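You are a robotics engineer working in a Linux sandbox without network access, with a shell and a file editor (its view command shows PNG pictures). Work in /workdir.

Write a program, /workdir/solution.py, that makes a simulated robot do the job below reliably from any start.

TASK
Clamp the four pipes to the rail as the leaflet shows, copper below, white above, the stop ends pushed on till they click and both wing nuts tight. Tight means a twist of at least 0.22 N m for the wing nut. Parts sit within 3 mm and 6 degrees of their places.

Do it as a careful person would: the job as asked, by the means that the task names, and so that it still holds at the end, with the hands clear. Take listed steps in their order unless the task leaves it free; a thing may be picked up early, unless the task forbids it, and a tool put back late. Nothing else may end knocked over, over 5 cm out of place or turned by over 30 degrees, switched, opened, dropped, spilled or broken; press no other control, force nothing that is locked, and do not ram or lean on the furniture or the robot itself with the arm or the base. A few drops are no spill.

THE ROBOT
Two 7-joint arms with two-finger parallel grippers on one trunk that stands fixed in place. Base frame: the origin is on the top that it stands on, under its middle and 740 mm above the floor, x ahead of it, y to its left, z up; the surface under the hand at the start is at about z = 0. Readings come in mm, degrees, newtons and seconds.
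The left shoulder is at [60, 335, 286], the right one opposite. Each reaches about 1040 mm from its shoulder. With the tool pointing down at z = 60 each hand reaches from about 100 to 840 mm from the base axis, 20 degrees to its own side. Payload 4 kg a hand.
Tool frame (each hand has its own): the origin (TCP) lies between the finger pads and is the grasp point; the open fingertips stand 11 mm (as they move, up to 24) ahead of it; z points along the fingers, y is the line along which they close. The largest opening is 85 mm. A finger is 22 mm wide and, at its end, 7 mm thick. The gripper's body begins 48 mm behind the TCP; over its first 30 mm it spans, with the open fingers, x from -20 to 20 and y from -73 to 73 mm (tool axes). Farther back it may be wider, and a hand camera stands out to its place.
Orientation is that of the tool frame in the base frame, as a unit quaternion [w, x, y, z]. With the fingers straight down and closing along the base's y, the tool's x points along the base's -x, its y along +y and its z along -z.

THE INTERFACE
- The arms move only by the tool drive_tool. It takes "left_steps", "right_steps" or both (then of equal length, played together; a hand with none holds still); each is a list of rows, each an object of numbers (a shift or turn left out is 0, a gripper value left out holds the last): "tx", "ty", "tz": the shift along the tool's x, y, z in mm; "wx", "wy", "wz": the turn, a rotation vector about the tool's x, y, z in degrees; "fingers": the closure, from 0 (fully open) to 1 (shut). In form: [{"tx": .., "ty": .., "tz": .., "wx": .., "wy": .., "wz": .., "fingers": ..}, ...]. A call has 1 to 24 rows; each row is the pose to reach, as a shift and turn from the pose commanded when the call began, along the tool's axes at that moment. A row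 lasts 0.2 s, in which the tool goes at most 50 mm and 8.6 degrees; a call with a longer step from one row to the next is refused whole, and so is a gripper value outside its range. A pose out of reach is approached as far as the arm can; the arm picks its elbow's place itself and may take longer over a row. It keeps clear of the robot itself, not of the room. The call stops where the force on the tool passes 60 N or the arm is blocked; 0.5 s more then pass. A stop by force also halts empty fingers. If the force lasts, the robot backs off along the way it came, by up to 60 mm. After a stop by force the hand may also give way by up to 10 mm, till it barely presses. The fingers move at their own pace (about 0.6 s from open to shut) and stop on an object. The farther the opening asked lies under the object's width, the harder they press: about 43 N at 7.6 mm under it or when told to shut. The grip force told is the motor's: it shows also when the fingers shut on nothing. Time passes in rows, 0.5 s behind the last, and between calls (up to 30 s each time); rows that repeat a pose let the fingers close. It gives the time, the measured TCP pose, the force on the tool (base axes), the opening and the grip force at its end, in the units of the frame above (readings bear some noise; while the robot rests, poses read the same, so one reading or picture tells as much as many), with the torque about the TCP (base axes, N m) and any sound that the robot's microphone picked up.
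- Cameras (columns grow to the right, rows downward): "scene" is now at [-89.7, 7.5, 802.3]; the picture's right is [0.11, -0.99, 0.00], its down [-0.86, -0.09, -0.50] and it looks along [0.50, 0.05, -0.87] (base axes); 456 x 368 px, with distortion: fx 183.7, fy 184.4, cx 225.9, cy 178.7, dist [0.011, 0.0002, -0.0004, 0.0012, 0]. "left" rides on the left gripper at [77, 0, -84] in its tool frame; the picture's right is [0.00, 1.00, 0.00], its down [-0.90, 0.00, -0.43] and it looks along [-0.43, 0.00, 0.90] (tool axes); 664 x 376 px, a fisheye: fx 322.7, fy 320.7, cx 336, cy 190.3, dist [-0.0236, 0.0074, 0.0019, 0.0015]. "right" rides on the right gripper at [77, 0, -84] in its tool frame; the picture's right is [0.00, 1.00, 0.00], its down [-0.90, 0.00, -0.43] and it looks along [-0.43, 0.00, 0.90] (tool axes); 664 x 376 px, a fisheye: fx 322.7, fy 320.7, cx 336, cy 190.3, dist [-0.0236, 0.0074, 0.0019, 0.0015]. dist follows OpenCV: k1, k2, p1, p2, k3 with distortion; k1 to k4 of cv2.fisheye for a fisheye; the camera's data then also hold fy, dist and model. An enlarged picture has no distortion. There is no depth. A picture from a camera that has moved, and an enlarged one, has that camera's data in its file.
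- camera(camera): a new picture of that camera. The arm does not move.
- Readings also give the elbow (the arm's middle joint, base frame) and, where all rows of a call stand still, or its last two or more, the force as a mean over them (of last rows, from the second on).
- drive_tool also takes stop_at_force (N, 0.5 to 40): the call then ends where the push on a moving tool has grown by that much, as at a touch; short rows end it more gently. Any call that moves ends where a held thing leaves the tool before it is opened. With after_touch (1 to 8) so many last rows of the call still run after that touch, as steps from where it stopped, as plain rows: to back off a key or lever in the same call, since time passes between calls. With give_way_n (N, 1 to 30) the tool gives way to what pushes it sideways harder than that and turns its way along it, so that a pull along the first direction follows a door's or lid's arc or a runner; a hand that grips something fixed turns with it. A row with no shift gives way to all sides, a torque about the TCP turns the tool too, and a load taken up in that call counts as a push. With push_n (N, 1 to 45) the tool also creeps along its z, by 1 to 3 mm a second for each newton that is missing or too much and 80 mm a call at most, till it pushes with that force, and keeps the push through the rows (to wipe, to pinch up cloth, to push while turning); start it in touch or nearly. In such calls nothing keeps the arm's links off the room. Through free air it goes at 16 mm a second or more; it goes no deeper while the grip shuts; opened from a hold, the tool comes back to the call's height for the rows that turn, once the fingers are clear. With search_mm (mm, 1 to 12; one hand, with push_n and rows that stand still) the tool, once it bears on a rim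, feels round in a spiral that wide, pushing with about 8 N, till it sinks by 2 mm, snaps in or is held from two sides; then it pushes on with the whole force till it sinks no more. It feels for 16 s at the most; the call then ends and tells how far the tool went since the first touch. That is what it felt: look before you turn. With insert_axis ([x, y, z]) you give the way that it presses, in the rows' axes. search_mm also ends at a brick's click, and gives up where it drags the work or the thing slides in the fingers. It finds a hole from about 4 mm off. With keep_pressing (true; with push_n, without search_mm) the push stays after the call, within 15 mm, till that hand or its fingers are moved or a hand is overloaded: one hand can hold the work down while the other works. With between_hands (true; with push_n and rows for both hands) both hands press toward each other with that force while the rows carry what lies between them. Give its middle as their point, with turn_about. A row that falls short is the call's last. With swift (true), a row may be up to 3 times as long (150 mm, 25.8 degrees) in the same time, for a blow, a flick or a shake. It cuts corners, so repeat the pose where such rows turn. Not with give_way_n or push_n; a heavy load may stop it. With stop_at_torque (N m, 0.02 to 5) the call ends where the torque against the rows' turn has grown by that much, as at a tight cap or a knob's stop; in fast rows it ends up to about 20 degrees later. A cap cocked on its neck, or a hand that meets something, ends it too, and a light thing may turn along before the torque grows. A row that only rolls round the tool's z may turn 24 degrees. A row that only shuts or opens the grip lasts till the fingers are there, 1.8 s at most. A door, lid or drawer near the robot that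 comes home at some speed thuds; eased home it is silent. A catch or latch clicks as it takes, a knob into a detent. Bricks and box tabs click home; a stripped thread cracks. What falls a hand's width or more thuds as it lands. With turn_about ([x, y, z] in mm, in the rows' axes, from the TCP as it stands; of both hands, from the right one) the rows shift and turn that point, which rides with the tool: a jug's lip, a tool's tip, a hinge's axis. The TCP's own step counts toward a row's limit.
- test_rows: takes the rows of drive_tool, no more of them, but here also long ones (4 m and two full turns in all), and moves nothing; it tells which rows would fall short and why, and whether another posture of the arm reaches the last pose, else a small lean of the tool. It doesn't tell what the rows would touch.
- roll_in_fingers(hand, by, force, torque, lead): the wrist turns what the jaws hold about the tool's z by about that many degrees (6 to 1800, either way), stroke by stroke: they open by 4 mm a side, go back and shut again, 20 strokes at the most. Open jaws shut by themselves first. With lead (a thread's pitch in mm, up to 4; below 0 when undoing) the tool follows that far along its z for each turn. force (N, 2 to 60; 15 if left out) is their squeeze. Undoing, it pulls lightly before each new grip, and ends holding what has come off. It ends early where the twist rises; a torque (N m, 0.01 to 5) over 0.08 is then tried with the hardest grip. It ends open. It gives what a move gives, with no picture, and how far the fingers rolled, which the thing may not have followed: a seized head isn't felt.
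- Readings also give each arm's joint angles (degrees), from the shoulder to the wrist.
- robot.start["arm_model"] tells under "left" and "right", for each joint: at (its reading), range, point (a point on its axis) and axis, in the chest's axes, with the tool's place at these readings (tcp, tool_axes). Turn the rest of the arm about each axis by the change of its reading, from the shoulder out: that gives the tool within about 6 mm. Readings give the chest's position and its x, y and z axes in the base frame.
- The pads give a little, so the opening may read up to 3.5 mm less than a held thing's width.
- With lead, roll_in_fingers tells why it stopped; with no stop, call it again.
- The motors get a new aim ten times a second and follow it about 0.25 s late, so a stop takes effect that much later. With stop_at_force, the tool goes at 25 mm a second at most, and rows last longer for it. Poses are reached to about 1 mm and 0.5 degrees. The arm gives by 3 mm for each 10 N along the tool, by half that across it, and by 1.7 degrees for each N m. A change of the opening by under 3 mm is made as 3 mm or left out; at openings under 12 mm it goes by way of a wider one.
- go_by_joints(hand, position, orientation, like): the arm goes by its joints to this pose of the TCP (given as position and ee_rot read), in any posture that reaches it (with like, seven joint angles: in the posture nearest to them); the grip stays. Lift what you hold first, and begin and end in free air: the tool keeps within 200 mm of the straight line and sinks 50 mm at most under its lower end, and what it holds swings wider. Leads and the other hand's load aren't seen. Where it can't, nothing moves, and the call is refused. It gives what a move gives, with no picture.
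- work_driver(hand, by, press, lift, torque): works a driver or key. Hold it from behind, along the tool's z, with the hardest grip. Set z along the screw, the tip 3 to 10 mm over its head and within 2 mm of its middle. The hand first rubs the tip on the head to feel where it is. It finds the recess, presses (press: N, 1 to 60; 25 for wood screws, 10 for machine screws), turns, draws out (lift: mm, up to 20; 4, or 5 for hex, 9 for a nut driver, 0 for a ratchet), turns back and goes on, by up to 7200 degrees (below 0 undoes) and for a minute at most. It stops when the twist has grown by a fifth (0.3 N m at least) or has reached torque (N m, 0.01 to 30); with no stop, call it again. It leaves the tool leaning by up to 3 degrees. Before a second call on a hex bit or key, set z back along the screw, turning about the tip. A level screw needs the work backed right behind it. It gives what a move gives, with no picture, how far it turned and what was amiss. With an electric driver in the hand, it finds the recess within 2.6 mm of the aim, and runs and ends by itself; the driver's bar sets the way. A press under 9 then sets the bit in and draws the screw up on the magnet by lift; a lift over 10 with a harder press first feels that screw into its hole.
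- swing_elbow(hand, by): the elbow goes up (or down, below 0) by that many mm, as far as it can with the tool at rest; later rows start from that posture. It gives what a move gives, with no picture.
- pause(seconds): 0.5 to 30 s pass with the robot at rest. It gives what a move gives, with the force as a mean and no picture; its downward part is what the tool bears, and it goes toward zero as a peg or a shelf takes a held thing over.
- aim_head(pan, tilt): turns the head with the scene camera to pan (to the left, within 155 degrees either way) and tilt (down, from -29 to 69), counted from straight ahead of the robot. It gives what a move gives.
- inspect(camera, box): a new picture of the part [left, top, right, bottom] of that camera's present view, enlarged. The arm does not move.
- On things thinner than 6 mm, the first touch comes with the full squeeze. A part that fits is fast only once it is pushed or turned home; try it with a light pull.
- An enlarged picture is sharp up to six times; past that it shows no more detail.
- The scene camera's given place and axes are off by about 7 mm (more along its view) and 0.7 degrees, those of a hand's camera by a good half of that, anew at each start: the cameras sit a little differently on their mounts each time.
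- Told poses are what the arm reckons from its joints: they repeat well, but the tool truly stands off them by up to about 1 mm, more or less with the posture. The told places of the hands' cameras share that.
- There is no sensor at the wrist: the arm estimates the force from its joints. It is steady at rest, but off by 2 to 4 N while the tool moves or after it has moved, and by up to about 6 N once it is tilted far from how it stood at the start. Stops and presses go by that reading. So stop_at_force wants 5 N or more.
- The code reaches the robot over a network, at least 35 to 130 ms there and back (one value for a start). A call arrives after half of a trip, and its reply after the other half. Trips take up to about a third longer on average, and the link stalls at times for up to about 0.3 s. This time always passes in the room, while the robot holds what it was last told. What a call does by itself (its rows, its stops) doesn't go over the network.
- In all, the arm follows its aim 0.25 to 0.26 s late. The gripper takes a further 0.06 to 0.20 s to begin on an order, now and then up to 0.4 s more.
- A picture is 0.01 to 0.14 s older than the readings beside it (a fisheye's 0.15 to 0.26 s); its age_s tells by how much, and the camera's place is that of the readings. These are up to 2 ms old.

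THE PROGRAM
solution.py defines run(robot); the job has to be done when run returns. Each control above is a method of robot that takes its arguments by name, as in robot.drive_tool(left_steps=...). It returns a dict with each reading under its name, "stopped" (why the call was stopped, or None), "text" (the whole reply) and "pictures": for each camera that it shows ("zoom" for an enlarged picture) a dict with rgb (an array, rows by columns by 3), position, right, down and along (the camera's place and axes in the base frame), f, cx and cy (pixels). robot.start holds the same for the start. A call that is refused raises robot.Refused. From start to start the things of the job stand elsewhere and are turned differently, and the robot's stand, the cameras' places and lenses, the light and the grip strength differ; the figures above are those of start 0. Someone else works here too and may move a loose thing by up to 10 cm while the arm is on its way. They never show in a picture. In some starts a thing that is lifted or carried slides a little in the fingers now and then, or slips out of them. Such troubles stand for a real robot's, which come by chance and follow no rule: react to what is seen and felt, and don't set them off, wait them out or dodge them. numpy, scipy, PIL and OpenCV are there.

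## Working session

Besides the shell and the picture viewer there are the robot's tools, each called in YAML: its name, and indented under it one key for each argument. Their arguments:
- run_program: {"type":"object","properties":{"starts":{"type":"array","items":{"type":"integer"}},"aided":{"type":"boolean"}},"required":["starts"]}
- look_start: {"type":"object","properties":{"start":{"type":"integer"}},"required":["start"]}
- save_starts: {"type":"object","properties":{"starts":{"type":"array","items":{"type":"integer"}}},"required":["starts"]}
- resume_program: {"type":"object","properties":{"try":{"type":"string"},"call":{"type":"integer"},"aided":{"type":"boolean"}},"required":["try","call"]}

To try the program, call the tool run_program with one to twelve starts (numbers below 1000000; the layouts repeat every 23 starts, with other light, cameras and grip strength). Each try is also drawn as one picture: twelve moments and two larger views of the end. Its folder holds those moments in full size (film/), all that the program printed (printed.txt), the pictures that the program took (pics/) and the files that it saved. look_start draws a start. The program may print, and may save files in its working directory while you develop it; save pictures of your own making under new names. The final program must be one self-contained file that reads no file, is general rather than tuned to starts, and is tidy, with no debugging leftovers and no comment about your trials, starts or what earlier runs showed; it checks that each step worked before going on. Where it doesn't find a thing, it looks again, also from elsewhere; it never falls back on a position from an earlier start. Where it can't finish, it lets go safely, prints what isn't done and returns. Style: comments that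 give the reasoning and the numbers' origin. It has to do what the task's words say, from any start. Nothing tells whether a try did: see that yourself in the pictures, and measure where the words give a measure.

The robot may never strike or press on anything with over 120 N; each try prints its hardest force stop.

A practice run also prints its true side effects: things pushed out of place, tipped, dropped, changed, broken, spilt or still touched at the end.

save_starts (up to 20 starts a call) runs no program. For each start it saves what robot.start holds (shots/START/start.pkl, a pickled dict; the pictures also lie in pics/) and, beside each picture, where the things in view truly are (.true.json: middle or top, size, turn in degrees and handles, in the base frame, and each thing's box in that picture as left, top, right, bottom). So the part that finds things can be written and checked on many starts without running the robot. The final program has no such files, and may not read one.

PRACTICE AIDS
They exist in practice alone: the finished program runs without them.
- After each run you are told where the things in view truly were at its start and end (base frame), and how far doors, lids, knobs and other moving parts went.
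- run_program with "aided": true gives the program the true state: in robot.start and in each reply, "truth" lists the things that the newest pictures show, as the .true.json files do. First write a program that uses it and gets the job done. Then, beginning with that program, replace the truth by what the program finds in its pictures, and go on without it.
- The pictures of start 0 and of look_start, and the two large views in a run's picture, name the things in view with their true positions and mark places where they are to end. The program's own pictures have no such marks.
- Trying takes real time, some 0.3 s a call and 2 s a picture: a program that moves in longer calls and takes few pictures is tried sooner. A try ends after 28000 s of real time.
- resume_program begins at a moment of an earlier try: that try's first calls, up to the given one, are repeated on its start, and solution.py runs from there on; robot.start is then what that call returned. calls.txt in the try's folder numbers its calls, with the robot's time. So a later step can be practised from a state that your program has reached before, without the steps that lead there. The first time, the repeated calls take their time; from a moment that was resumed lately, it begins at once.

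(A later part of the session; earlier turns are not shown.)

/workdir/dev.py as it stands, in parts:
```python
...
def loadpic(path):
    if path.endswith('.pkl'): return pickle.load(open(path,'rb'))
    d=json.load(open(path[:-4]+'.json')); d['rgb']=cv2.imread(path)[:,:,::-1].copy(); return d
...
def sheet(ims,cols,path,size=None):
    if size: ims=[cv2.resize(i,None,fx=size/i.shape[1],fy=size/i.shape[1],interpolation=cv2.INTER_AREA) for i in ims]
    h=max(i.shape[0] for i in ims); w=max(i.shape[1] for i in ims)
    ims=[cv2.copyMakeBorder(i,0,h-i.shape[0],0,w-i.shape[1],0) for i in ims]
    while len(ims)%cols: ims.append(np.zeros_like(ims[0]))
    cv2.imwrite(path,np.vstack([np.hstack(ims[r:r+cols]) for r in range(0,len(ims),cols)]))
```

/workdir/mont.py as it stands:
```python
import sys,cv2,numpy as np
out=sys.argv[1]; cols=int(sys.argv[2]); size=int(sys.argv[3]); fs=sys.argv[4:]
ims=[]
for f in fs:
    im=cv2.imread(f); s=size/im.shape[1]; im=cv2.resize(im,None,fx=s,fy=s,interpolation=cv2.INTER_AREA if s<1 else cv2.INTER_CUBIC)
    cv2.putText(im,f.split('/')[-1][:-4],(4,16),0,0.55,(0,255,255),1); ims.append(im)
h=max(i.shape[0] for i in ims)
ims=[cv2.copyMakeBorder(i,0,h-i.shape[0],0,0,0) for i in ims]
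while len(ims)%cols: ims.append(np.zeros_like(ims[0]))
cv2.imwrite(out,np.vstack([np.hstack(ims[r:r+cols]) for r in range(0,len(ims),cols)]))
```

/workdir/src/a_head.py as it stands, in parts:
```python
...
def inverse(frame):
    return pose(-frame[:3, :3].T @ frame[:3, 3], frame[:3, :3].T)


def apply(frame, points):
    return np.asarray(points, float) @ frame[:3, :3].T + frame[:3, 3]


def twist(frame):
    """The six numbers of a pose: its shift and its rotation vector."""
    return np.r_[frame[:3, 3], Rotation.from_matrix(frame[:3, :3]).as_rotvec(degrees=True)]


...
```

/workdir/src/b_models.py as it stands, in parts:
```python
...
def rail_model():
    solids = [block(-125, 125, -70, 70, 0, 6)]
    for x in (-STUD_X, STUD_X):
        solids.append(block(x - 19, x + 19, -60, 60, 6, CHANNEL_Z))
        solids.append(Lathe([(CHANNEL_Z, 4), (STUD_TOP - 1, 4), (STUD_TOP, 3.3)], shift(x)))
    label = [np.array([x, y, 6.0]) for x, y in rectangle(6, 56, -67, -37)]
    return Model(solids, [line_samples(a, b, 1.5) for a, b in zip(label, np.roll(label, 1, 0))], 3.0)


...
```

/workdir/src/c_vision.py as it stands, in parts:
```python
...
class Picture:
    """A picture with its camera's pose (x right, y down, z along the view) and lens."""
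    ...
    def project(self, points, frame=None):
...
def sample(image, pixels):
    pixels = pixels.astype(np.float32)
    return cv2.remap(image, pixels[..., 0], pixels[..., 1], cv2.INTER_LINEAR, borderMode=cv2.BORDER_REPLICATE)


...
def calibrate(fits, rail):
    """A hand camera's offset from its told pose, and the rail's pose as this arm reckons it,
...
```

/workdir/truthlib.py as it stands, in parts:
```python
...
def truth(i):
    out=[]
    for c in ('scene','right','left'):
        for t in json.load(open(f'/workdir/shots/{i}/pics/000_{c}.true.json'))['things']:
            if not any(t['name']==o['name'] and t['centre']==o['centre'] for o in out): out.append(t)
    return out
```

```bash
cd /workdir; cat src/c_vision.py dev.py truthlib.py t.py; cat explib.py
```

```text
# ------------------------------------------------------------------------------ vision

class Picture:
    """A picture with its camera's pose (x right, y down, z along the view) and lens."""

    def __init__(self, data, correction=np.eye(4)):
        self.rgb = data["rgb"]
        axes = np.c_[data["right"], data["down"], data["along"]]
        self.told = pose(data["position"], Rotation.from_matrix(axes).as_matrix())
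        self.frame = self.told @ correction
        self.focal = np.array([data["f"], data.get("fy", data["f"])])
        self.centre = np.array([data["cx"], data["cy"]])
        self.fisheye = data["dist"] if data.get("model") == "fisheye" else None
        self.tones = None

    @property
    def eye(self):
        return self.frame[:3, 3]

    def project(self, points, frame=None):
        local = apply(inverse(self.frame if frame is None else frame), points)
        if self.fisheye is None:
            return local[..., :2] / np.maximum(local[..., 2:], 1) * self.focal + self.centre
        radius = np.maximum(np.linalg.norm(local[..., :2], axis=-1, keepdims=True), 1e-9)
        angle = np.arctan2(radius, local[..., 2:])
        bent = angle * (1 + sum(k * angle ** (2 * i + 2) for i, k in enumerate(self.fisheye)))
        return local[..., :2] / radius * bent * self.focal + self.centre

    def shows(self, pixels, margin=3):
        return ((pixels > margin) & (pixels < np.array(self.rgb.shape[1::-1]) - 1 - margin)).all(-1)

    def pixels_per_mm(self, point):
        return self.focal[0] / np.linalg.norm(point - self.eye)

    def tone_image(self, blur):
        """Log brightness and two log colour ratios. Logs make edges in the dark count, and the
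        ratios weigh double because shadows and highlights hardly change them."""
        if self.tones is None:
            red, green, blue = np.log(self.rgb.astype(np.float32) + 20).transpose(2, 0, 1)
            self.tones = np.dstack([(red + green + blue) / 3, 2 * (red - green), 2 * (green - blue)])
        return cv2.GaussianBlur(self.tones, (0, 0), blur)


def sample(image, pixels):
    pixels = pixels.astype(np.float32)
    return cv2.remap(image, pixels[..., 0], pixels[..., 1], cv2.INTER_LINEAR, borderMode=cv2.BORDER_REPLICATE)


def visible_edges(picture, model, frame, screens):
    """The model's edge points that the picture should show, with the edges' normals in it.
    Screens are pairs of a model and its pose that may stand in front."""
    samples = model.edges(apply(inverse(frame), picture.eye))
    points = apply(frame, samples[:, :3])
    pixels = picture.project(points)
    along = picture.project(apply(frame, samples[:, :3] + 0.1 * samples[:, 3:])) - pixels
    # An edge that points at the camera has no direction in the picture.
    keep = picture.shows(pixels) & (np.linalg.norm(along, axis=1) > 0.03 * picture.pixels_per_mm(frame[:3, 3]))
    for other, place in [(model, frame)] + list(screens):
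        back = inverse(place)
        keep[keep] = ~other.hides(apply(back, points[keep]), apply(back, picture.eye))
    return samples[keep, :3], unit(along[keep] @ [[0, 1], [-1, 0]])


EDGE_CONTRAST = 0.06    # tone step per pixel of a clear edge; the wood's grain stays under a third of it


def edge_offsets(picture, image, pixels, normals, reach):
    """For each point, the distance along its normal to the most likely edge, and that edge's clearness."""
    steps = np.arange(-np.ceil(reach) - 2, np.ceil(reach) + 3)
    lines = pixels[:, None] + steps[:, None] * normals[:, None]
    sideways = normals[:, None] @ [[0, -1], [1, 0]]
    profiles = sum(sample(image, lines + k * sideways) for k in (-1.5, 0, 1.5)) / 3
    slope = np.linalg.norm(profiles[:, 2:] - profiles[:, :-2], axis=2) / 2
    before, here, after = slope[:, :-2], slope[:, 1:-1], slope[:, 2:]
    merit = np.sqrt(here) * ((here >= before) & (here > after)) * np.exp(-(steps[2:-2] / reach) ** 2)
    best = (np.arange(len(pixels)), merit.argmax(1))
    fraction = (before - after)[best] / np.minimum(2 * (before + after - 2 * here)[best], -1e-9)
    clearness = np.clip(1.5 * here[best] / EDGE_CONTRAST - 0.5, 0, 1) * (merit[best] > 0)
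    return steps[2:-2][best[1]] + np.clip(fraction, -0.5, 0.5), clearness * picture.shows(pixels)


class Fit:
    """A model's pose, fitted to the edges in a picture.

    The pose may differ from the guess by a shift and turn in the axes of `about`; `slack` gives
    the spread expected of each of these six numbers. If `trials` lists such differences, the fit
    begins at the best of them. `support` is the share of the visible edges that were found.
    """

    def __init__(self, picture, model, guess, about, slack, screens=(), trials=None):
        self.picture, self.about, self.local = picture, about, inverse(about) @ guess
        self.change, self.pose, self.support = np.zeros(6), guess, 0.0
        self.points, self.normals = visible_edges(picture, model, guess, screens)
        self.scale = picture.pixels_per_mm(guess[:3, 3])
        if trials is not None and len(self.points) >= 12:
            self.change = self.best_trial(trials, np.array(slack, float))
        image = picture.tone_image(0.8)
        for reach in (2.5, 1.5, 0.8):
            self.points, self.normals = visible_edges(picture, model, self.placed(self.change), screens)
            if len(self.points) < 12:
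                return
            for _ in range(3):
                self.improve(image, max(reach * self.scale, 2.0), np.array(slack, float))
        self.pose = self.placed(self.change)
        pixels = self.pixels(self.change)
        tolerance = max(0.5 * self.scale, 1.2)
        offsets, clearness = edge_offsets(picture, image, pixels, self.normals, 1.5 * tolerance)
        self.found = pixels + offsets[:, None] * self.normals
        self.weights = clearness * (np.abs(offsets) < tolerance)
        self.support = self.weights.mean()

    def placed(self, change):
        return self.about @ untwist(change) @ self.local

    def pixels(self, change):
        return self.picture.project(apply(self.placed(change), self.points))

    def best_trial(self, trials, slack):
        """The trial whose edges lie on the most contrast, seen blurred by about the trials' spacing."""
        blur = max(0.7 * self.scale, 1.0)
        image = self.picture.tone_image(blur)
        stride = max(1, len(self.points) // 200)
        points, normals = apply(self.local, self.points[::stride]), self.normals[::stride]
        turns = Rotation.from_rotvec(trials[:, 3:], degrees=True).as_matrix()
        pixels = self.picture.project(apply(self.about, points @ turns.transpose(0, 2, 1) + trials[:, None, :3]))
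        steps = sample(image, pixels + blur * normals) - sample(image, pixels - blur * normals)
        contrast = np.tanh(np.linalg.norm(steps, axis=2) / (5 * EDGE_CONTRAST)) * self.picture.shows(pixels)
        return trials[np.argmax(contrast.mean(1) - 0.003 * ((trials / slack) ** 2).sum(1))]

    def improve(self, image, reach, slack):
        """One robust Gauss-Newton step toward the edges found within reach."""
        pixels = self.pixels(self.change)
        offsets, clearness = edge_offsets(self.picture, image, pixels, self.normals, reach)
        slopes = np.stack([((self.pixels(self.change + 0.01 * row) - pixels) * self.normals).sum(1) / 0.01
                           for row in np.eye(6)], 1)
        weights = clearness / (1 + (offsets / (0.35 * reach)) ** 2) / (0.5 * self.scale) ** 2
        normal = slopes.T @ (weights[:, None] * slopes) + np.diag(slack ** -2)
        self.change = self.change + np.linalg.solve(normal, slopes.T @ (weights * offsets) - self.change / slack ** 2)


def calibrate(fits, rail):
    """A hand camera's offset from its told pose, and the rail's pose as this arm reckons it,
    from free fits of the rail in pictures taken from several sides."""
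    def unpack(numbers):
        return untwist(numbers[:6]), rail @ pose(numbers[6:9], Z * numbers[9])

    def misfit(numbers):
        correction, place = unpack(numbers)
        # The spreads are those given for the camera's mount and for the arm's reckoning.
        parts = [numbers[:3] / 4, numbers[3:6] / 0.5, numbers[8:9] / 0.3, numbers[10:] / 0.25]
        for fit, error in zip(fits, numbers[10:].reshape(-1, 3)):
            camera = shift(*error) @ fit.picture.told @ correction
            pixels = fit.picture.project(apply(place, fit.points), camera)
            parts.append(((pixels - fit.found) * fit.normals).sum(1) * fit.weights / 1.5)
        return np.concatenate(parts)

    return unpack(least_squares(misfit, np.zeros(10 + 3 * len(fits))).x)


import glob, json, pickle, sys, os
SRC=sorted(glob.glob('/workdir/src/*.py'))
for f in SRC: exec(compile(open(f).read(),f,'exec'))
np.set_printoptions(precision=2,suppress=True,linewidth=150)
def loadpic(path):
    if path.endswith('.pkl'): return pickle.load(open(path,'rb'))
    d=json.load(open(path[:-4]+'.json')); d['rgb']=cv2.imread(path)[:,:,::-1].copy(); return d
def draw(fit,im=None,k=1):
    if im is None: im=cv2.resize(fit.picture.rgb[:,:,::-1],None,fx=k,fy=k,interpolation=cv2.INTER_CUBIC)
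    w=getattr(fit,'weights',np.zeros(len(fit.points)))
    if len(w)!=len(fit.points): w=np.zeros(len(fit.points))
    for p,a in zip(fit.pixels(fit.change),w):
        q=((p+.5)*k-.5)*16
        cv2.circle(im,(int(q[0]),int(q[1])),16,(255,255,0) if a>.5 else (0,0,255),-1,cv2.LINE_AA,4)
    return im
def sheet(ims,cols,path,size=None):
    if size: ims=[cv2.resize(i,None,fx=size/i.shape[1],fy=size/i.shape[1],interpolation=cv2.INTER_AREA) for i in ims]
    h=max(i.shape[0] for i in ims); w=max(i.shape[1] for i in ims)
    ims=[cv2.copyMakeBorder(i,0,h-i.shape[0],0,w-i.shape[1],0) for i in ims]
    while len(ims)%cols: ims.append(np.zeros_like(ims[0]))
    cv2.imwrite(path,np.vstack([np.hstack(ims[r:r+cols]) for r in range(0,len(ims),cols)]))
import json, numpy as np
def truth(i):
    out=[]
    for c in ('scene','right','left'):
        for t in json.load(open(f'/workdir/shots/{i}/pics/000_{c}.true.json'))['things']:
            if not any(t['name']==o['name'] and t['centre']==o['centre'] for o in out): out.append(t)
    return out
from dev import *
import time
rail=pose((416.6,-77.4,0),Z*135.2)
fits=[]
for k in range(5):
    p=Picture(loadpic(f'runs/005_start0/rail{k}.pkl'))
    t=time.time()
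    f=Fit(p,MODELS['rail'],rail,rail,[8,8,6,1,1,2],trials=grid(span(12,1.5),span(12,1.5),[-6,0,6],[0],[0],[-1,0,1]))
    print(f.change,f.support,len(f.points),time.time()-t); fits.append(f)
c,r=calibrate(fits,rail); print(twist(c),twist(r))
pickle.dump((c,r),open('cal0R.pkl','wb'))
# ortho of the rail at heights
ims=[]
for k,z in ((0,6),(1,22)):
    p=Picture(loadpic(f'runs/005_start0/rail{k}.pkl'),c)
    g=np.stack(np.meshgrid(np.arange(-130,130,1/6),np.arange(75,-75,-1/6)),-1)
    im=sample(p.rgb,p.project(apply(r,np.dstack([g,np.full(g.shape[:2],z)]))))[:,:,::-1].copy()
    ims.append(im)
sheet([draw(fits[3],k=2)[300:1000],draw(fits[0],k=2)[400:1100]],1,'pics/m1.png')
sheet(ims,1,'pics/m2.png')
import numpy as np, cv2, pickle, time
from scipy.spatial.transform import Rotation as Rot
def quat2R(q): return Rot.from_quat([q[1],q[2],q[3],q[0]]).as_matrix()
def R2quat(R):
    x,y,z,w=Rot.from_matrix(R).as_quat(); return [float(w),float(x),float(y),float(z)]
def Rz(d): return Rot.from_euler('z',d,degrees=True).as_matrix()
DOWN=np.diag([-1.,1.,-1.])
def down(yaw): return Rz(yaw)@DOWN
class X:
    def __init__(s,robot): s.r=robot; s.last=robot.start; s.n=0
    def pose(s,h): return np.array(s.last[h+'_position']),quat2R(s.last[h+'_ee_rot'])
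    def rows(s,h,p,R,step=45.,turn=8.,fingers=None):
        p0,R0=s.pose(h)
        d=R0.T@(np.array(p)-p0); w=Rot.from_matrix(R0.T@R).as_rotvec(degrees=True)
        n=max(1,int(np.ceil(max(np.linalg.norm(d)/step,np.linalg.norm(w)/turn))))
        out=[]
        for i in range(1,min(n,24)+1):
            f=i/n
            r=dict(tx=d[0]*f,ty=d[1]*f,tz=d[2]*f,wx=w[0]*f,wy=w[1]*f,wz=w[2]*f)
            r={k:float(v) for k,v in r.items()}
            if fingers is not None: r['fingers']=fingers
            out.append(r)
        return out,n>24
    def move(s,h,p,R,step=45.,turn=8.,fingers=None,**kw):
        while True:
            rows,more=s.rows(h,p,R,step,turn,fingers)
            s.last=s.r.drive_tool(**{h+'_steps':rows},**kw)
            if s.last['stopped']: print('STOP',s.last['stopped'])
            if not more or s.last['stopped']: break
        return s.last
    def keep(s,name,pic):
        pickle.dump(pic,open(name+'.pkl','wb')); cv2.imwrite(name+'.png',pic['rgb'][:,:,::-1])
    def cam(s,h,name):
        r=s.r.camera(camera=h); s.keep(name,r['pictures'][h]); return r
    def zoom(s,h,box,name):
        r=s.r.inspect(camera=h,box=box); s.keep(name,r['pictures']['zoom']); return r
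def rays(pic,uv):
    uv=np.asarray(uv,float).reshape(-1,2)
    K=np.array([[pic['f'],0,pic['cx']],[0,pic.get('fy',pic['f']),pic['cy']],[0,0,1]])
    m=pic.get('model')
    if m=='fisheye': n=cv2.fisheye.undistortPoints(uv[:,None],K,np.array(pic['dist'],float))[:,0]
    elif m=='radial': n=cv2.undistortPoints(uv[:,None],K,np.array(pic['dist'],float))[:,0]
    else: n=(uv-[pic['cx'],pic['cy']])/pic['f']
    A=np.array([pic['right'],pic['down'],pic['along']])
    return np.c_[n,np.ones(len(n))]@A
def onplane(pic,uv,z=0):
    d=rays(pic,uv); p=np.array(pic['position'])
    return p+d*((z-p[2])/d[:,2])[:,None]
def project(pic,P):
    P=np.asarray(P,float).reshape(-1,3)
    A=np.array([pic['right'],pic['down'],pic['along']])
    c=(P-pic['position'])@A.T
    K=np.array([[pic['f'],0,pic['cx']],[0,pic.get('fy',pic['f']),pic['cy']],[0,0,1]])
    m=pic.get('model')
    if m=='fisheye':
        r=np.hypot(c[:,0],c[:,1]); th=np.arctan2(r,c[:,2]); k=pic['dist']
        td=th*(1+k[0]*th**2+k[1]*th**4+k[2]*th**6+k[3]*th**8)
        n=c[:,:2]*(td/np.maximum(r,1e-9))[:,None]
        return n*[K[0,0],K[1,1]]+K[:2,2]
    if m=='radial': return cv2.projectPoints(c,np.zeros(3),np.zeros(3),K,np.array(pic['dist'],float))[0][:,0]
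    return c[:,:2]/c[:,2:]*pic['f']+K[:2,2]
def tri(pics,uvs):
    A=np.zeros((3,3)); b=np.zeros(3)
    for p,uv in zip(pics,uvs):
        d=rays(p,uv)[0]; d/=np.linalg.norm(d); M=np.eye(3)-np.outer(d,d); A+=M; b+=M@p['position']
    return np.linalg.solve(A,b)
CAMP=np.array([77.,0,-84])
def tilt(yaw,pitch):
    # pitch>0: fingers lean forward (toward yaw)
    return Rz(yaw)@Rot.from_euler('y',-pitch,degrees=True).as_matrix()@DOWN
def lookpose(target,yaw,pitch,dist,off=0):
    R=tilt(yaw,pitch)
    a=np.radians(25.5-off)
    al=R@np.array([-np.sin(a),0,np.cos(a)])
    cam=np.array(target,float)-al*dist
    return cam-R@CAMP,R
def zoomat(x,h,P,half,name):
    # enlarged picture round base point P, half-size in px
    p,R=x.pose(h)
    pic=dict(f=322.7,fy=320.7,cx=336,cy=190.3,dist=[-0.0236,0.0074,0.0019,0.0015],model='fisheye')
    s=x.r.start; p0=np.array(s[h+'_position']); R0=quat2R(s[h+'_ee_rot'])
    pic['position']=p+R@CAMP
    a=np.radians(25.5)
    pic['right']=R@[0,1,0]; pic['down']=R@[-np.cos(a),0,-np.sin(a)]; pic['along']=R@[-np.sin(a),0,np.cos(a)]
    u,v=project(pic,P)[0]
    u=np.clip(u,half,664-half); v=np.clip(v,half,376-half)
    return x.zoom(h,[int(u-half),int(v-half),int(u+half),int(v+half)],name)
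WID=[0,21.7,29.4,34.2,38.4,51.1,68.5,85.2]; CLO=[1,.75,.65,.6,.55,.4,.2,0]
def clo(w): return float(np.interp(w,WID,CLO))
def tipz(w): return float(np.interp(w,[0,22,29,38,51,68.5,85],[24.1,24.2,24,22.9,21,17,11]))
class Y(X):
    def __init__(s,robot):
        X.__init__(s,robot); s.cmd={h:s.meas(h) for h in('left','right')}
    def meas(s,h): return np.array(s.last[h+'_position']),quat2R(s.last[h+'_ee_rot'])
    def pose(s,h): return s.cmd[h]
    def move(s,h,p,R=None,step=45.,turn=8.,fingers=None,hold=0,say=None,**kw):
        if R is None: R=s.cmd[h][1]
        p=np.array(p,float)
        while True:
            rows,more=s.rows(h,p,R,step,turn,fingers)
            if not more and len(rows)+hold<=24: rows+=[rows[-1]]*hold
            s.last=s.r.drive_tool(**{h+'_steps':rows},**kw)
            p0,R0=s.cmd[h]; r=rows[-1]
            s.cmd[h]=(p0+R0@[r['tx'],r['ty'],r['tz']],R0@Rot.from_rotvec([r['wx'],r['wy'],r['wz']],degrees=True).as_matrix())
            err=s.meas(h)[0]-s.cmd[h][0]
            extra=[l for l in s.last['text'].split('\n') if not l.startswith(('left_','right_','chest','head','time','left joints','right joints'))]
            if extra and 'changed by as much' not in extra[0]: print('   TEXT',extra)
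            if s.last['stopped']:
                d=p-p0; n=np.linalg.norm(d)
                s.cmd[h]=(p0+d*((s.meas(h)[0]-p0)@d/n**2),s.cmd[h][1]) if n>1 else s.meas(h)
            elif np.linalg.norm(err)>20 or 'push_n' in kw or 'give_way_n' in kw:
                print('   OFF',err.round(1)); s.cmd[h]=s.meas(h); break
            elif np.linalg.norm(s.last[h+'_wrist_force'])<4 and 'stop_at_torque' not in kw:
                pm,Rm=s.meas(h); pc,Rc=s.cmd[h]
                s.cmd[h]=(pc+0.4*(pm-pc),Rot.from_rotvec(0.3*Rot.from_matrix(Rm@Rc.T).as_rotvec()).as_matrix()@Rc)
            if not more or s.last['stopped']: break
        if say: s.say(h,say)
        return s.last
    def say(s,h,t):
        p,R=s.meas(h)
        print(t,'t',s.last['time_s'],p,'err',(p-s.cmd[h][0]).round(1),Rot.from_matrix(R@s.cmd[h][1].T).as_rotvec(degrees=True).round(1),'F',s.last[h+'_wrist_force'],'M',s.last[h+'_moment'],'w',s.last[h+'_width'],s.last[h+'_grip_force'])
    def grip(s,h,w,say=None):
        s.last=s.r.drive_tool(**{h+'_steps':[dict(fingers=clo(w))]})
        if say: s.say(h,say)
    def turnto(s,h,p,yaw,fingers=None):
        # vertical tool; passes the way that joint 7 allows
        p0,R0=s.cmd[h]; y0=np.degrees(np.arctan2(-R0[0,1],R0[1,1]))
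        sh=np.array([60,335 if h=='left' else -335])
        def rel(y,q): return (y-np.degrees(np.arctan2(q[1]-sh[1],q[0]-sh[0])))%360
        def az(q): return np.degrees(np.arctan2(q[1]-sh[1],q[0]-sh[0]))
        d=rel(yaw,p)-rel(y0,p0)+(az(p)-az(p0)+180)%360-180
        n=int(abs(d)//150)+1
        for i in range(1,n+1): s.move(h,p0+(np.array(p)-p0)*i/n,down(y0+d*i/n),fingers=fingers)
def U(a): return np.array([np.cos(np.radians(a)),np.sin(np.radians(a)),0])
UP=np.array([0,0,1.])
RC=np.array([416.6,-77.4,0]); RA=135.2
def rail(x,y,z): return RC+Rz(RA)@[x,y,z]
```

View /workdir/pics/m2.png

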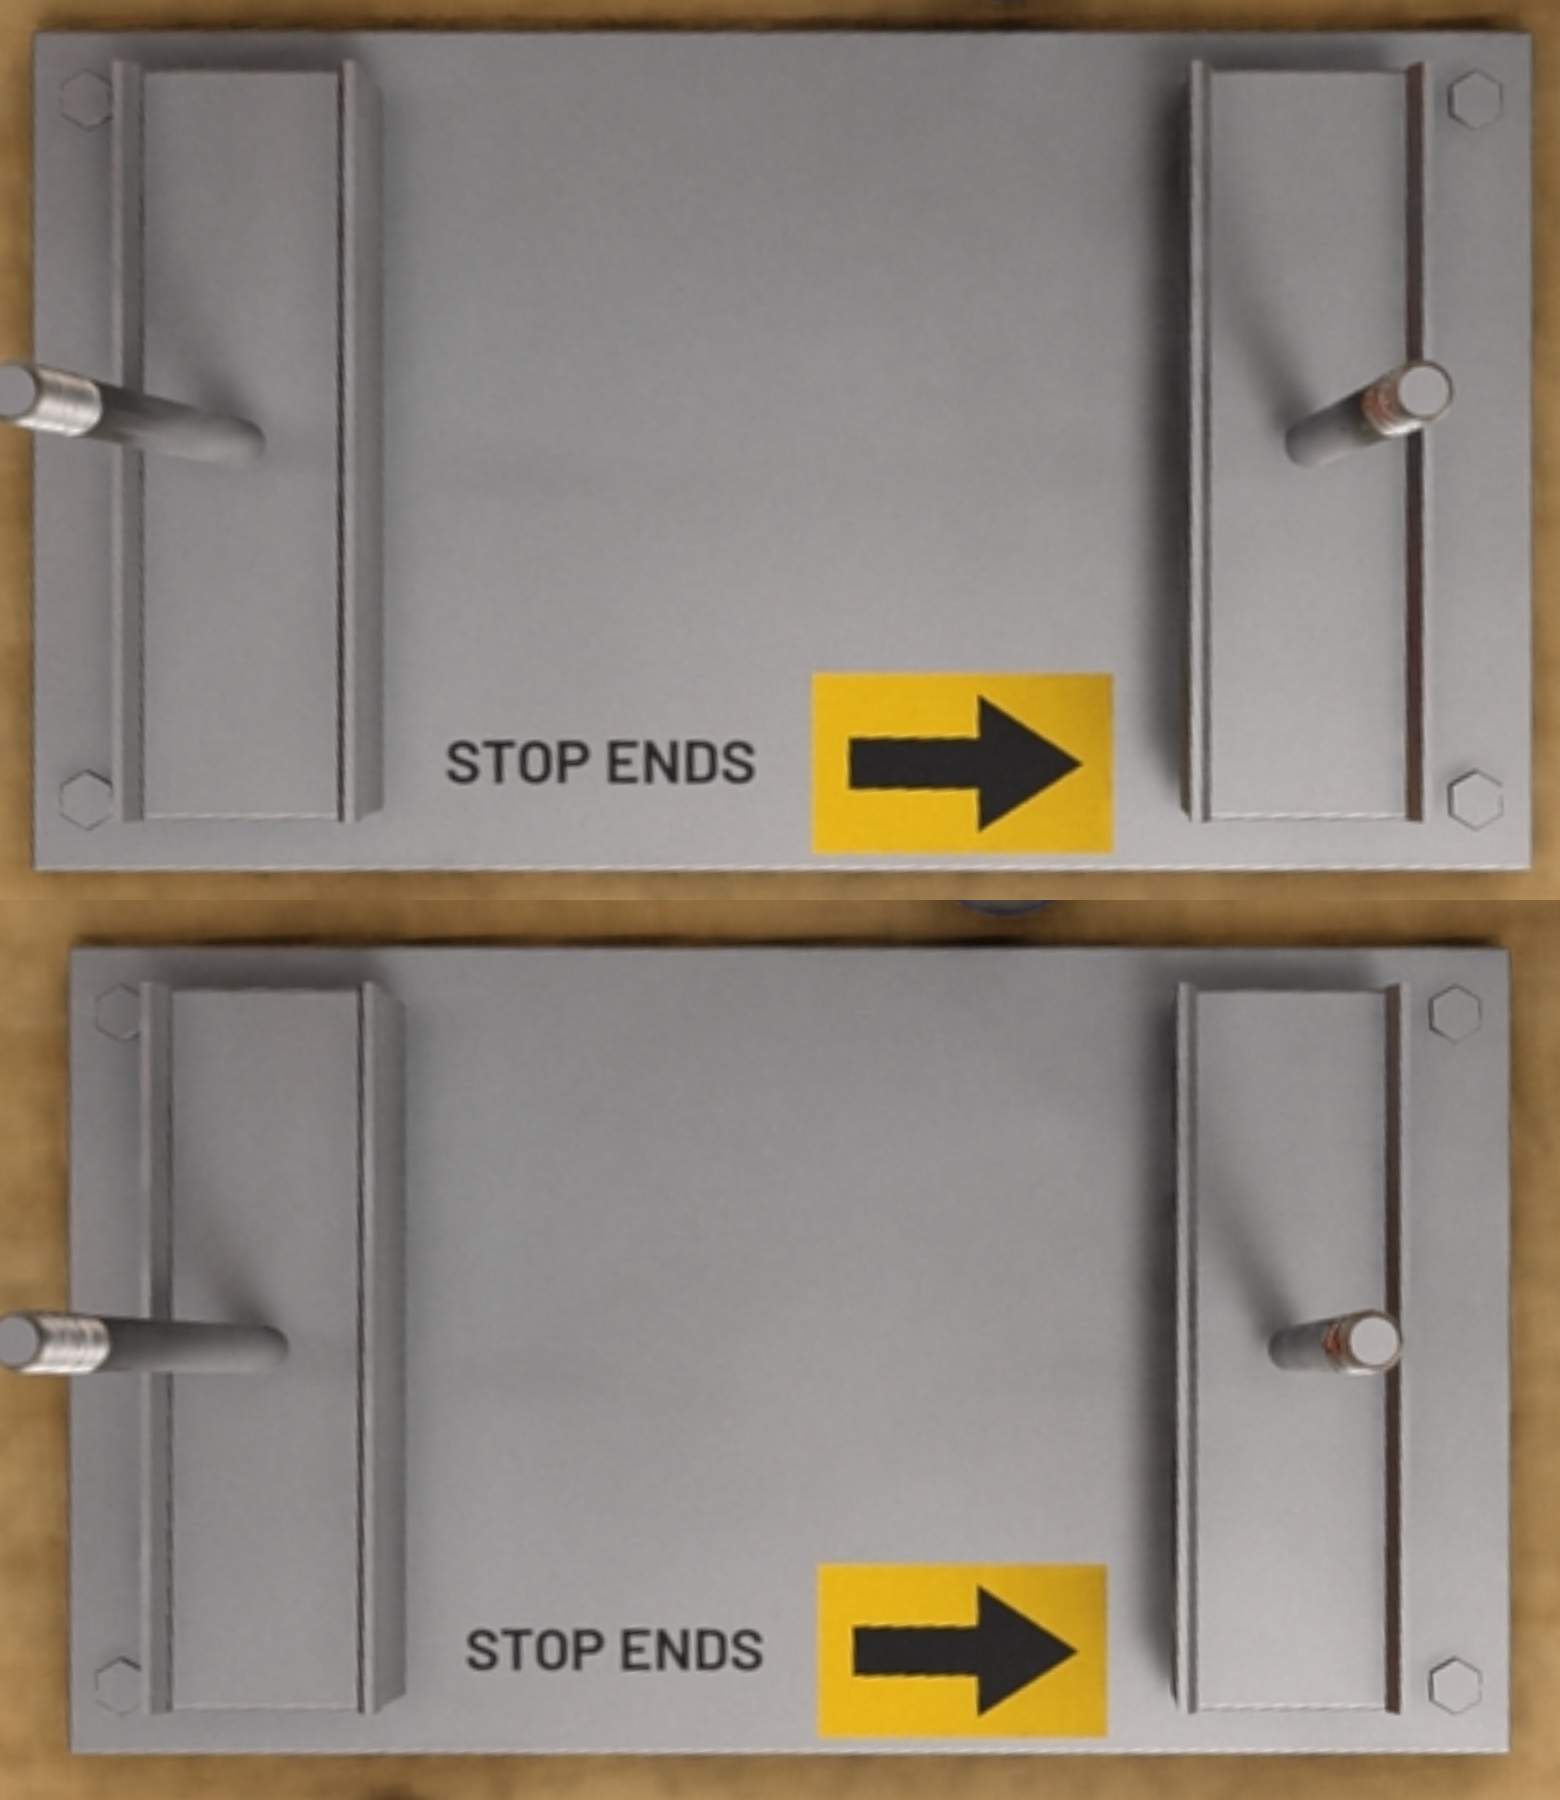

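```bash
cd /workdir; sed -i "s/rectangle(6, 56, -67, -37)/rectangle(5, 55, -67, -37)/" src/b_models.py; python mont.py pics/m1.png 3 660 $(for i in 1 2 3 5 7 9 11 13 16 18 20 22; do echo shots/$i/pics/000_right.png; done); python - <<'E'
import pickle
s=pickle.load(open('/workdir/shots/0/start.pkl','rb'))
print([k for k in s]); 
import json; print(json.dumps(s['arm_model'])[:1800])
E
```

```text
['stopped', 'text', 'time_s', 'left_position', 'left_ee_rot', 'left_wrist_force', 'left_moment', 'left_width', 'left_grip_force', 'left_joint angles', 'left_elbow', 'right_position', 'right_ee_rot', 'right_wrist_force', 'right_moment', 'right_width', 'right_grip_force', 'right_joint angles', 'right_elbow', 'chest position', 'chest axes', 'head pan, tilt', 'pictures', 'arm_model']
{"left": {"at": [-3.27, 13.99, -32.52, 89.34, 7.65, 78.9, 150.08], "range": [[-175.0, 175.0], [-126.0, 126.0], [-175.0, 175.0], [2.0, 145.0], [-175.0, 175.0], [-117.0, 117.0], [-175.0, 175.0]], "point": [[60.0, 330.0, -128.3], [59.7, 335.4, 0.0], [110.1, 344.6, 204.2], [157.9, 342.0, 409.1], [332.1, 234.4, 369.8], [422.1, 182.3, 349.4], [422.0, 182.3, 181.9]], "axis": [[0.0, 0.0, -1.0], [-0.0571, 0.9984, 0.0], [0.2414, 0.0138, 0.9703], [0.4726, 0.8717, -0.13], [0.8503, -0.4897, -0.1927], [0.4992, 0.8665, 0.0007], [0.0002, 0.0007, -1.0]], "slides": [false, false, false, false, false, false, false], "tcp": [422.1, 182.4, 39.9], "tool_axes": [[-1.0, 0.0006, -0.0002], [0.0006, 1.0, 0.0007], [0.0002, 0.0007, -1.0]]}, "right": {"at": [12.38, 5.62, -23.37, 88.34, 2.28, 86.5, 144.23], "range": [[-175.0, 175.0], [-126.0, 126.0], [-175.0, 175.0], [2.0, 145.0], [-175.0, 175.0], [-117.0, 117.0], [-175.0, 175.0]], "point": [[60.0, -330.0, -128.3], [61.2, -335.2, 0.0], [82.6, -337.1, 209.4], [99.0, -327.5, 419.0], [264.1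, -200.6, 406.6], [349.7, -138.6, 400.1], [349.7, -138.6, 232.7]], "axis": [[0.0, 0.0, 1.0], [-0.2145, 0.9767, 0.0], [-0.0956, -0.021, -0.9952], [-0.5825, 0.8119, 0.0388], [-0.8097, -0.5837, 0.061], [-0.5849, 0.8111, -0.0008], [-0.0006, 0.0006, 1.0]], "slides": [false, false, false, false, false, false, false], "tcp": [349.8, -138.7, 90.6], "tool_axes": [[-1.0, -0.0005, -0.0006], [-0.0005, 1.0, -0.0006], [0.0006, -0.0006, -1.0]]}}
```

View /workdir/pics/m1.png

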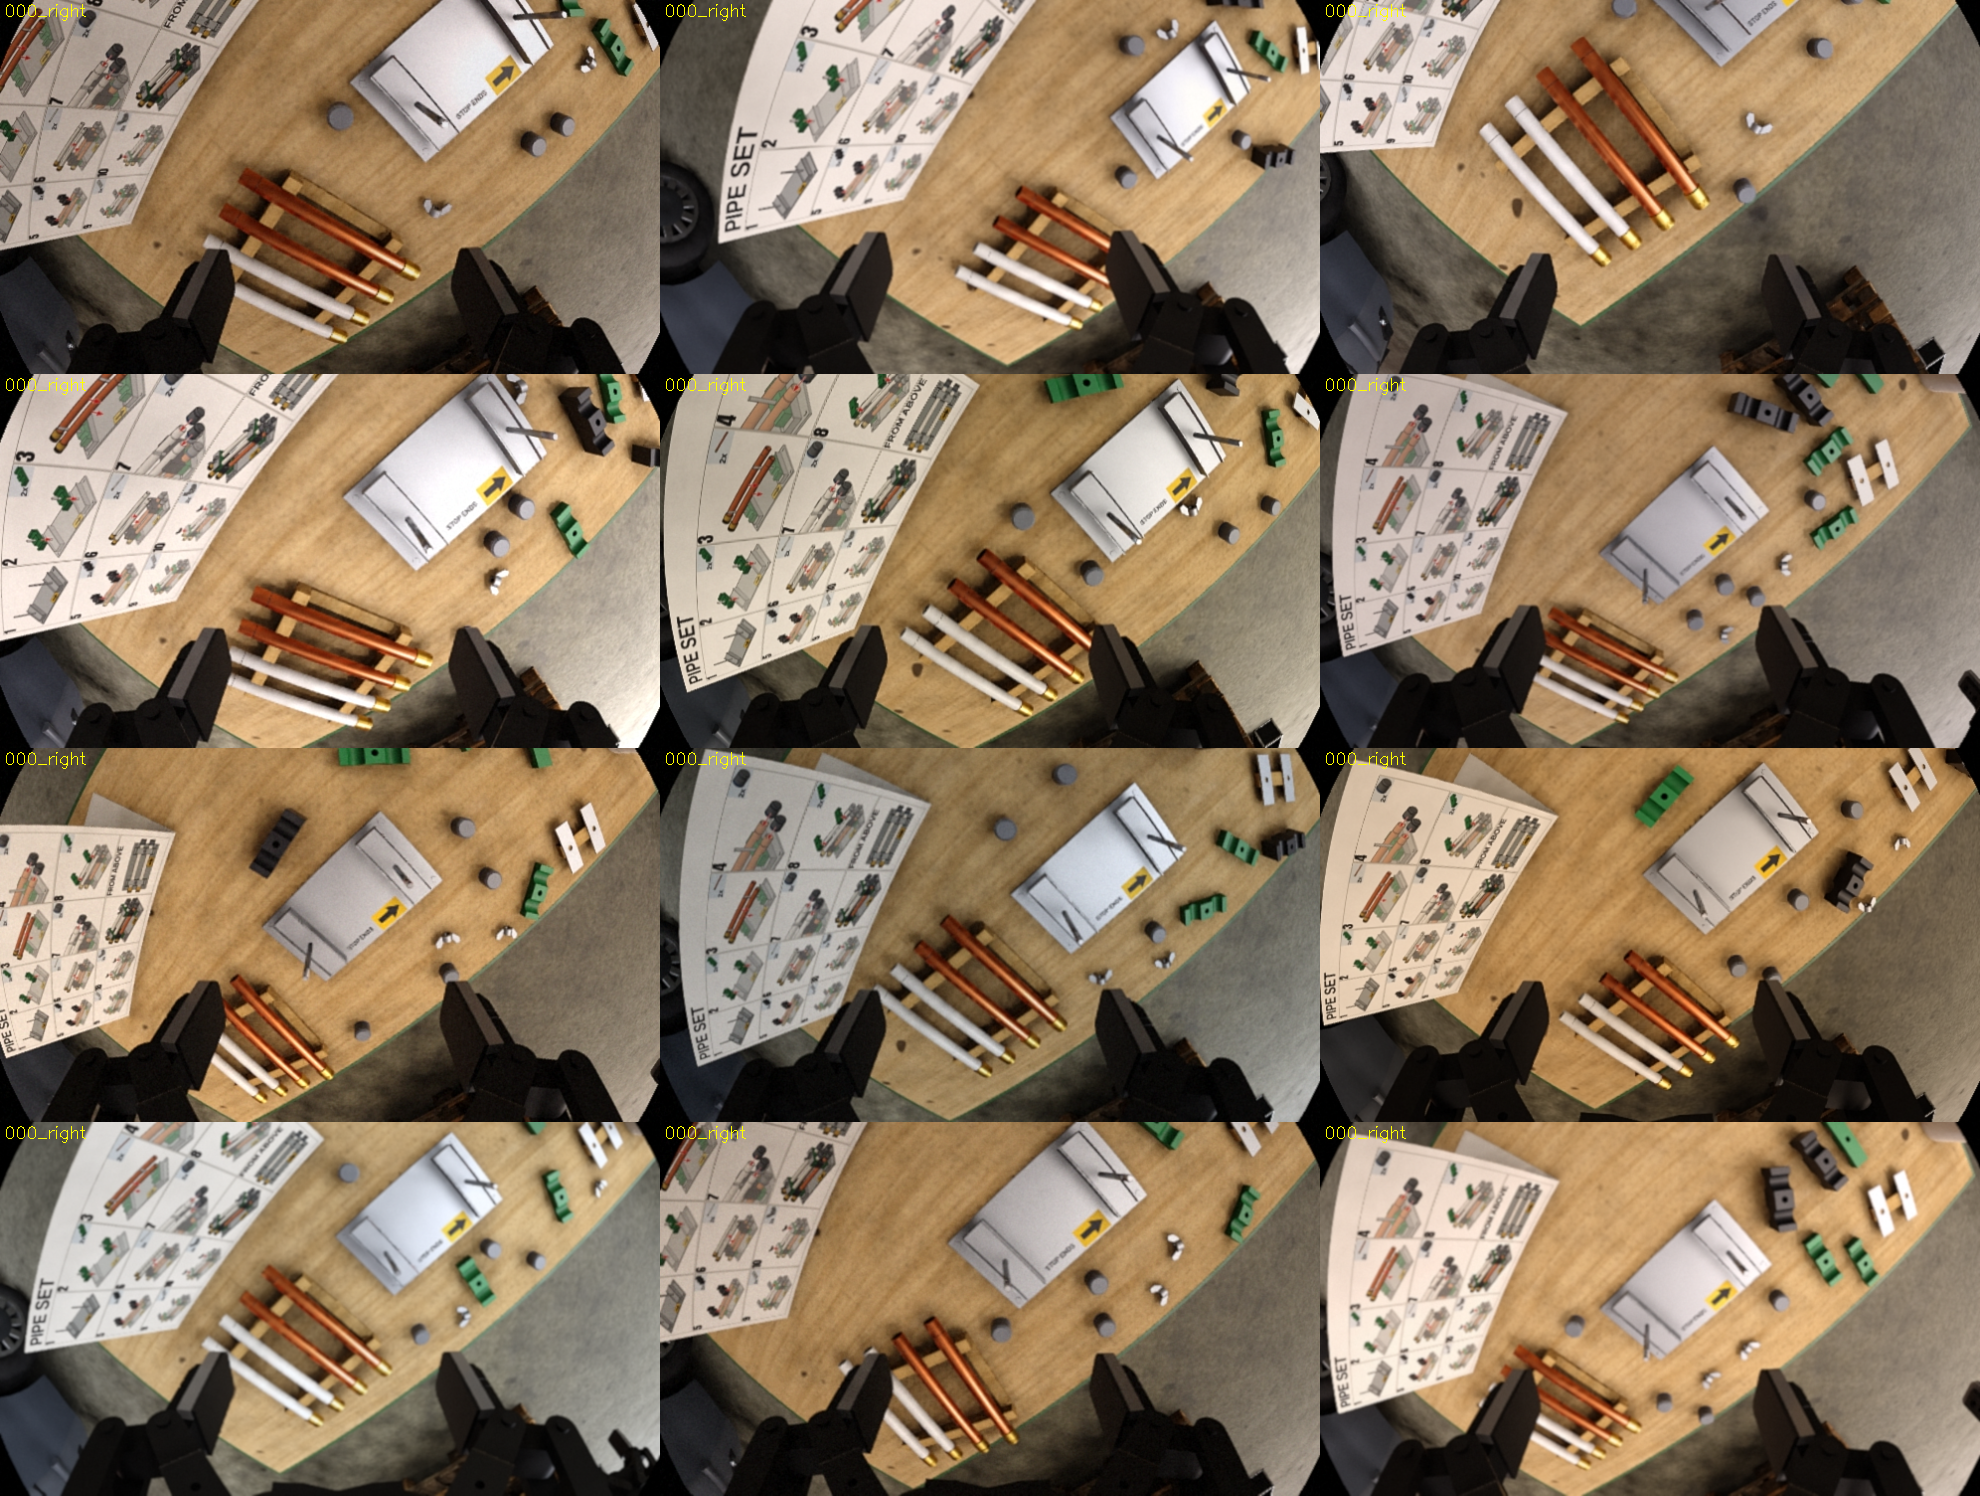

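```bash
cd /workdir; cat > t.py <<'E'
from dev import *
from truthlib import truth
print(truth(0)[0]); print(sorted(set(t['name'] for t in truth(0))))
for i in range(23):
    print(i,[(t['name'][:14],[round(v) for v in t['centre'][:2]],round(t.get('yaw',0))) for t in truth(i) if t['centre'][0]<170 or t['centre'][1]>240 or np.hypot(t['centre'][0]-60,t['centre'][1]+335)>740 and np.hypot(t['centre'][0]-60,t['centre'][1]-335)>740])
E
python t.py
```

```text
{'name': 'green clamp half', 'centre': [205.0, 333.0, 10.0], 'size': [30.0, 94.0, 20.0], 'yaw': 32.0, 'tilt': 0, 'foot_top_z': [0.0, 20.0], 'box': [148, 195, 171, 211]}
['black middle clamp', 'clamp cover plate', 'copper pipe length', 'green clamp half', 'pipe stop end', 'white pipe length', 'wing nut']
0 [('green clamp ha', [205, 333], 32), ('green clamp ha', [130, 1], 160), ('green clamp ha', [107, 99], 121), ('clamp cover pl', [293, 285], 112)]
1 [('green clamp ha', [164, 93], 121), ('clamp cover pl', [296, 264], 138), ('black middle c', [-34, 225], -61), ('green clamp ha', [133, 227], 116), ('clamp cover pl', [245, 310], 138)]
2 [('green clamp ha', [162, -9], 128), ('green clamp ha', [128, 52], 127), ('green clamp ha', [100, 170], 122)]
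3 [('black middle c', [144, -6], -15), ('green clamp ha', [128, 100], 130), ('clamp cover pl', [70, 184], 139), ('green clamp ha', [130, 241], 51), ('black middle c', [-141, 0], -157), ('green clamp ha', [-64, 106], 121), ('clamp cover pl', [18, 228], 139), ('wing nut', [48, -115], -174)]
4 [('green clamp ha', [251, 354], -68), ('green clamp ha', [102, 87], 154), ('black middle c', [129, -19], -58), ('green clamp ha', [86, 173], 121)]
5 [('green clamp ha', [162, 35], 94), ('black middle c', [372, 270], -171), ('green clamp ha', [62, 120], 154), ('clamp cover pl', [218, 283], 112), ('white pipe len', [837, -321], 154)]
6 [('green clamp ha', [30, 174], -47), ('green clamp ha', [131, -40], 151), ('green clamp ha', [135, 80], 135)]
7 [('green clamp ha', [121, -2], 157), ('black middle c', [-26, 102], -34), ('green clamp ha', [93, 83], 126)]
8 [('green clamp ha', [187, 349], -64), ('green clamp ha', [116, 204], -47), ('green clamp ha', [161, 9], 121)]
9 [('green clamp ha', [127, 42], 147), ('green clamp ha', [114, 139], 141)]
10 [('black middle c', [-8, 188], 93), ('green clamp ha', [158, -89], 143), ('green clamp ha', [137, -26], -54), ('green clamp ha', [94, 92], 148)]
11 [('green clamp ha', [135, -5], 126), ('black middle c', [29, 186], 99), ('green clamp ha', [136, 131], 112), ('clamp cover pl', [261, 271], 128)]
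12 [('clamp cover pl', [264, 263], 132), ('green clamp ha', [98, 72], 160), ('clamp cover pl', [218, 314], 132), ('wing nut', [327, 304], -40)]
13 [('black middle c', [327, 295], -155), ('green clamp ha', [132, 87], 139), ('green clamp ha', [49, 183], 154), ('clamp cover pl', [200, 291], 107)]
14 [('clamp cover pl', [210, 245], 137), ('green clamp ha', [49, 106], 123), ('clamp cover pl', [160, 291], 137)]
15 [('black middle c', [286, 317], -11), ('green clamp ha', [132, 113], 124), ('green clamp ha', [74, 180], 149), ('clamp cover pl', [178, 269], 130)]
16 [('green clamp ha', [133, 100], 115), ('green clamp ha', [155, -37], 141), ('black middle c', [181, 410], -4), ('green clamp ha', [72, 154], 143), ('clamp cover pl', [223, 276], 137), ('white pipe len', [805, -270], 135), ('wing nut', [374, 243], 105)]
17 [('green clamp ha', [151, -13], 120), ('green clamp ha', [114, 146], 111), ('clamp cover pl', [252, 267], 140)]
18 [('black middle c', [98, -147], 144), ('green clamp ha', [143, 18], 137), ('black middle c', [-53, 144], 11), ('green clamp ha', [85, 68], 124), ('clamp cover pl', [120, 230], 137)]
19 [('green clamp ha', [112, 198], 120), ('clamp cover pl', [225, 258], 128)]
20 [('green clamp ha', [382, 247], 71), ('green clamp ha', [128, 2], 140), ('black middle c', [12, 215], -58), ('clamp cover pl', [194, 271], 138)]
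21 [('green clamp ha', [134, 70], 122), ('green clamp ha', [223, 315], -47), ('green clamp ha', [71, 171], 134)]
22 [('green clamp ha', [160, 101], 135), ('green clamp ha', [75, 123], 123), ('clamp cover pl', [231, 245], 124)]
```

```bash
cd /workdir; cat > t.py <<'E'
from dev import *
from truthlib import truth
import collections
S=collections.defaultdict(list)
for i in range(23):
    st=pickle.load(open(f'shots/{i}/start.pkl','rb'))
    for c in ('left','right'):
        p=Picture(st['pictures'][c])
        l=np.log(cv2.GaussianBlur(p.rgb.astype(np.float32),(0,0),.7)+8)
        f=np.dstack([l.mean(2),l[...,0]-l[...,1],l[...,1]-l[...,2]])
        m=(f[...,1]>.1)&(f[...,1]<.45)&(f[...,2]>.25)&(f[...,2]<.8)&(f[...,0]>4.2)
        w=np.median(f[m],0); S['wood'].append(w); S['woodsd'].append(f[m].std(0))
        for t in truth(i):
            P=np.array(t['centre'],float); u=p.project(P)
            if not(40<u[0]<620 and 10<u[1]<230): continue
            x,y=u.round().astype(int); patch=f[y-3:y+4,x-3:x+4].reshape(-1,3)
            k=patch[np.argsort(-np.abs(patch[:,1:]-w[1:]).sum(1))[:12]]
            S[t['name']].append(np.median(k,0)-w)
for k,v in S.items():
    v=np.array(v); print(k,len(v),np.percentile(v,[5,25,50,75,95],axis=0).T.round(2).tolist())
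E
python t.py; python - <<'E'
import json,glob
for f in sorted(glob.glob('/workdir/runs/*')): print(f,len(glob.glob(f+'/pics/*.png')),len(glob.glob(f+'/*.pkl')))
E
```

```text
wood 46 [[4.78, 4.87, 4.93, 5.0, 5.11], [0.17, 0.2, 0.21, 0.24, 0.27], [0.32, 0.35, 0.39, 0.42, 0.45]]
woodsd 46 [[0.15, 0.17, 0.19, 0.22, 0.26], [0.03, 0.03, 0.03, 0.04, 0.05], [0.04, 0.05, 0.06, 0.06, 0.08]]
clamp cover plate 39 [[0.25, 0.37, 0.47, 0.53, 0.6], [-0.23, -0.2, -0.19, -0.18, -0.17], [-0.4, -0.39, -0.37, -0.36, -0.32]]
black middle clamp 36 [[-1.82, -1.28, -0.97, -0.41, -0.23], [-0.2, -0.17, -0.16, -0.15, -0.1], [-0.45, -0.41, -0.39, -0.37, -0.33]]
copper pipe length 27 [[-1.3, -1.17, -1.06, -0.75, -0.57], [0.47, 0.57, 0.7, 0.74, 0.8], [0.31, 0.34, 0.53, 0.58, 0.67]]
wing nut 73 [[-0.32, -0.01, 0.2, 0.35, 0.49], [-0.21, -0.19, -0.18, -0.15, -0.1], [-0.41, -0.39, -0.36, -0.33, -0.29]]
pipe stop end 69 [[-0.48, -0.13, -0.07, 0.06, 0.19], [-0.21, -0.2, -0.19, -0.18, -0.16], [-0.43, -0.42, -0.41, -0.38, -0.37]]
green clamp half 58 [[-2.12, -1.74, -1.28, -0.8, -0.35], [-1.4, -1.24, -1.0, -0.75, -0.56], [-0.07, 0.04, 0.21, 0.4, 0.56]]
white pipe length 5 [[0.41, 0.41, 0.44, 0.48, 0.5], [-0.21, -0.21, -0.17, -0.17, -0.16], [-0.33, -0.33, -0.33, -0.33, -0.32]]
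/workdir/runs/003_start0 8 5
/workdir/runs/004_start0 24 21
/workdir/runs/005_start0 27 24
/workdir/runs/006_start0 9 6
/workdir/runs/007_start0 22 19
/workdir/runs/008_start0 4 3
/workdir/runs/009_start0 10 9
/workdir/runs/010_start0 5 4
/workdir/runs/011_start0 32 31
/workdir/runs/012_start0 16 15
/workdir/runs/013_start0 6 5
/workdir/runs/014_start0 8 7
/workdir/runs/015_start0 3 2
```

```bash
cd /workdir; cat > t.py <<'E'
from dev import *
c,r=pickle.load(open('cal0R.pkl','rb'))
fits=[]
for k in range(5):
    p=Picture(loadpic(f'runs/005_start0/rail{k}.pkl'),c)
    fits.append(Fit(p,MODELS['rail'],r,r,[8,8,6,1,1,2]))
c,r=calibrate(fits,r); print(twist(c),twist(r)); pickle.dump((c,r),open('cal0R.pkl','wb'))
ims=[]
for k in range(5):
    p=Picture(loadpic(f'runs/005_start0/rail{k}.pkl'),c)
    e=apply(inverse(r),p.eye); print(k,e)
    for sx in (-85,85):
        y=60*np.sign(e[1])
        g=np.stack(np.meshgrid(np.arange(-25,25,1/10),np.arange(35,0,-1/10)),-1)
        P=np.dstack([g[...,0]+sx,np.full(g.shape[:2],y),g[...,1]])
        im=sample(p.rgb,p.project(apply(r,P)))[:,:,::-1].copy()
        im=cv2.normalize(im,None,0,255,cv2.NORM_MINMAX)
        for z in (6,22,27): cv2.line(im,(0,int((35-z)*10)),(12,int((35-z)*10)),(0,0,255))
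        for x in (-19,-15,0,15,19): cv2.line(im,(int((25+x)*10),0),(int((25+x)*10),12),(0,0,255))
        if abs(e[1])>100: ims.append(im)
sheet(ims,2,'pics/m1.png')
E
python t.py
```

```text
[-1.48 -3.    7.5   0.3  -0.55 -0.14] [416.83 -77.12  -0.     0.     0.   135.14]
0 [ 28.84 -26.05 413.49]
1 [ 42.88  -4.01 412.08]
2 [ 22.4    9.41 412.39]
3 [  0.87 244.95 312.94]
4 [-122.53  126.75  322.89]
```

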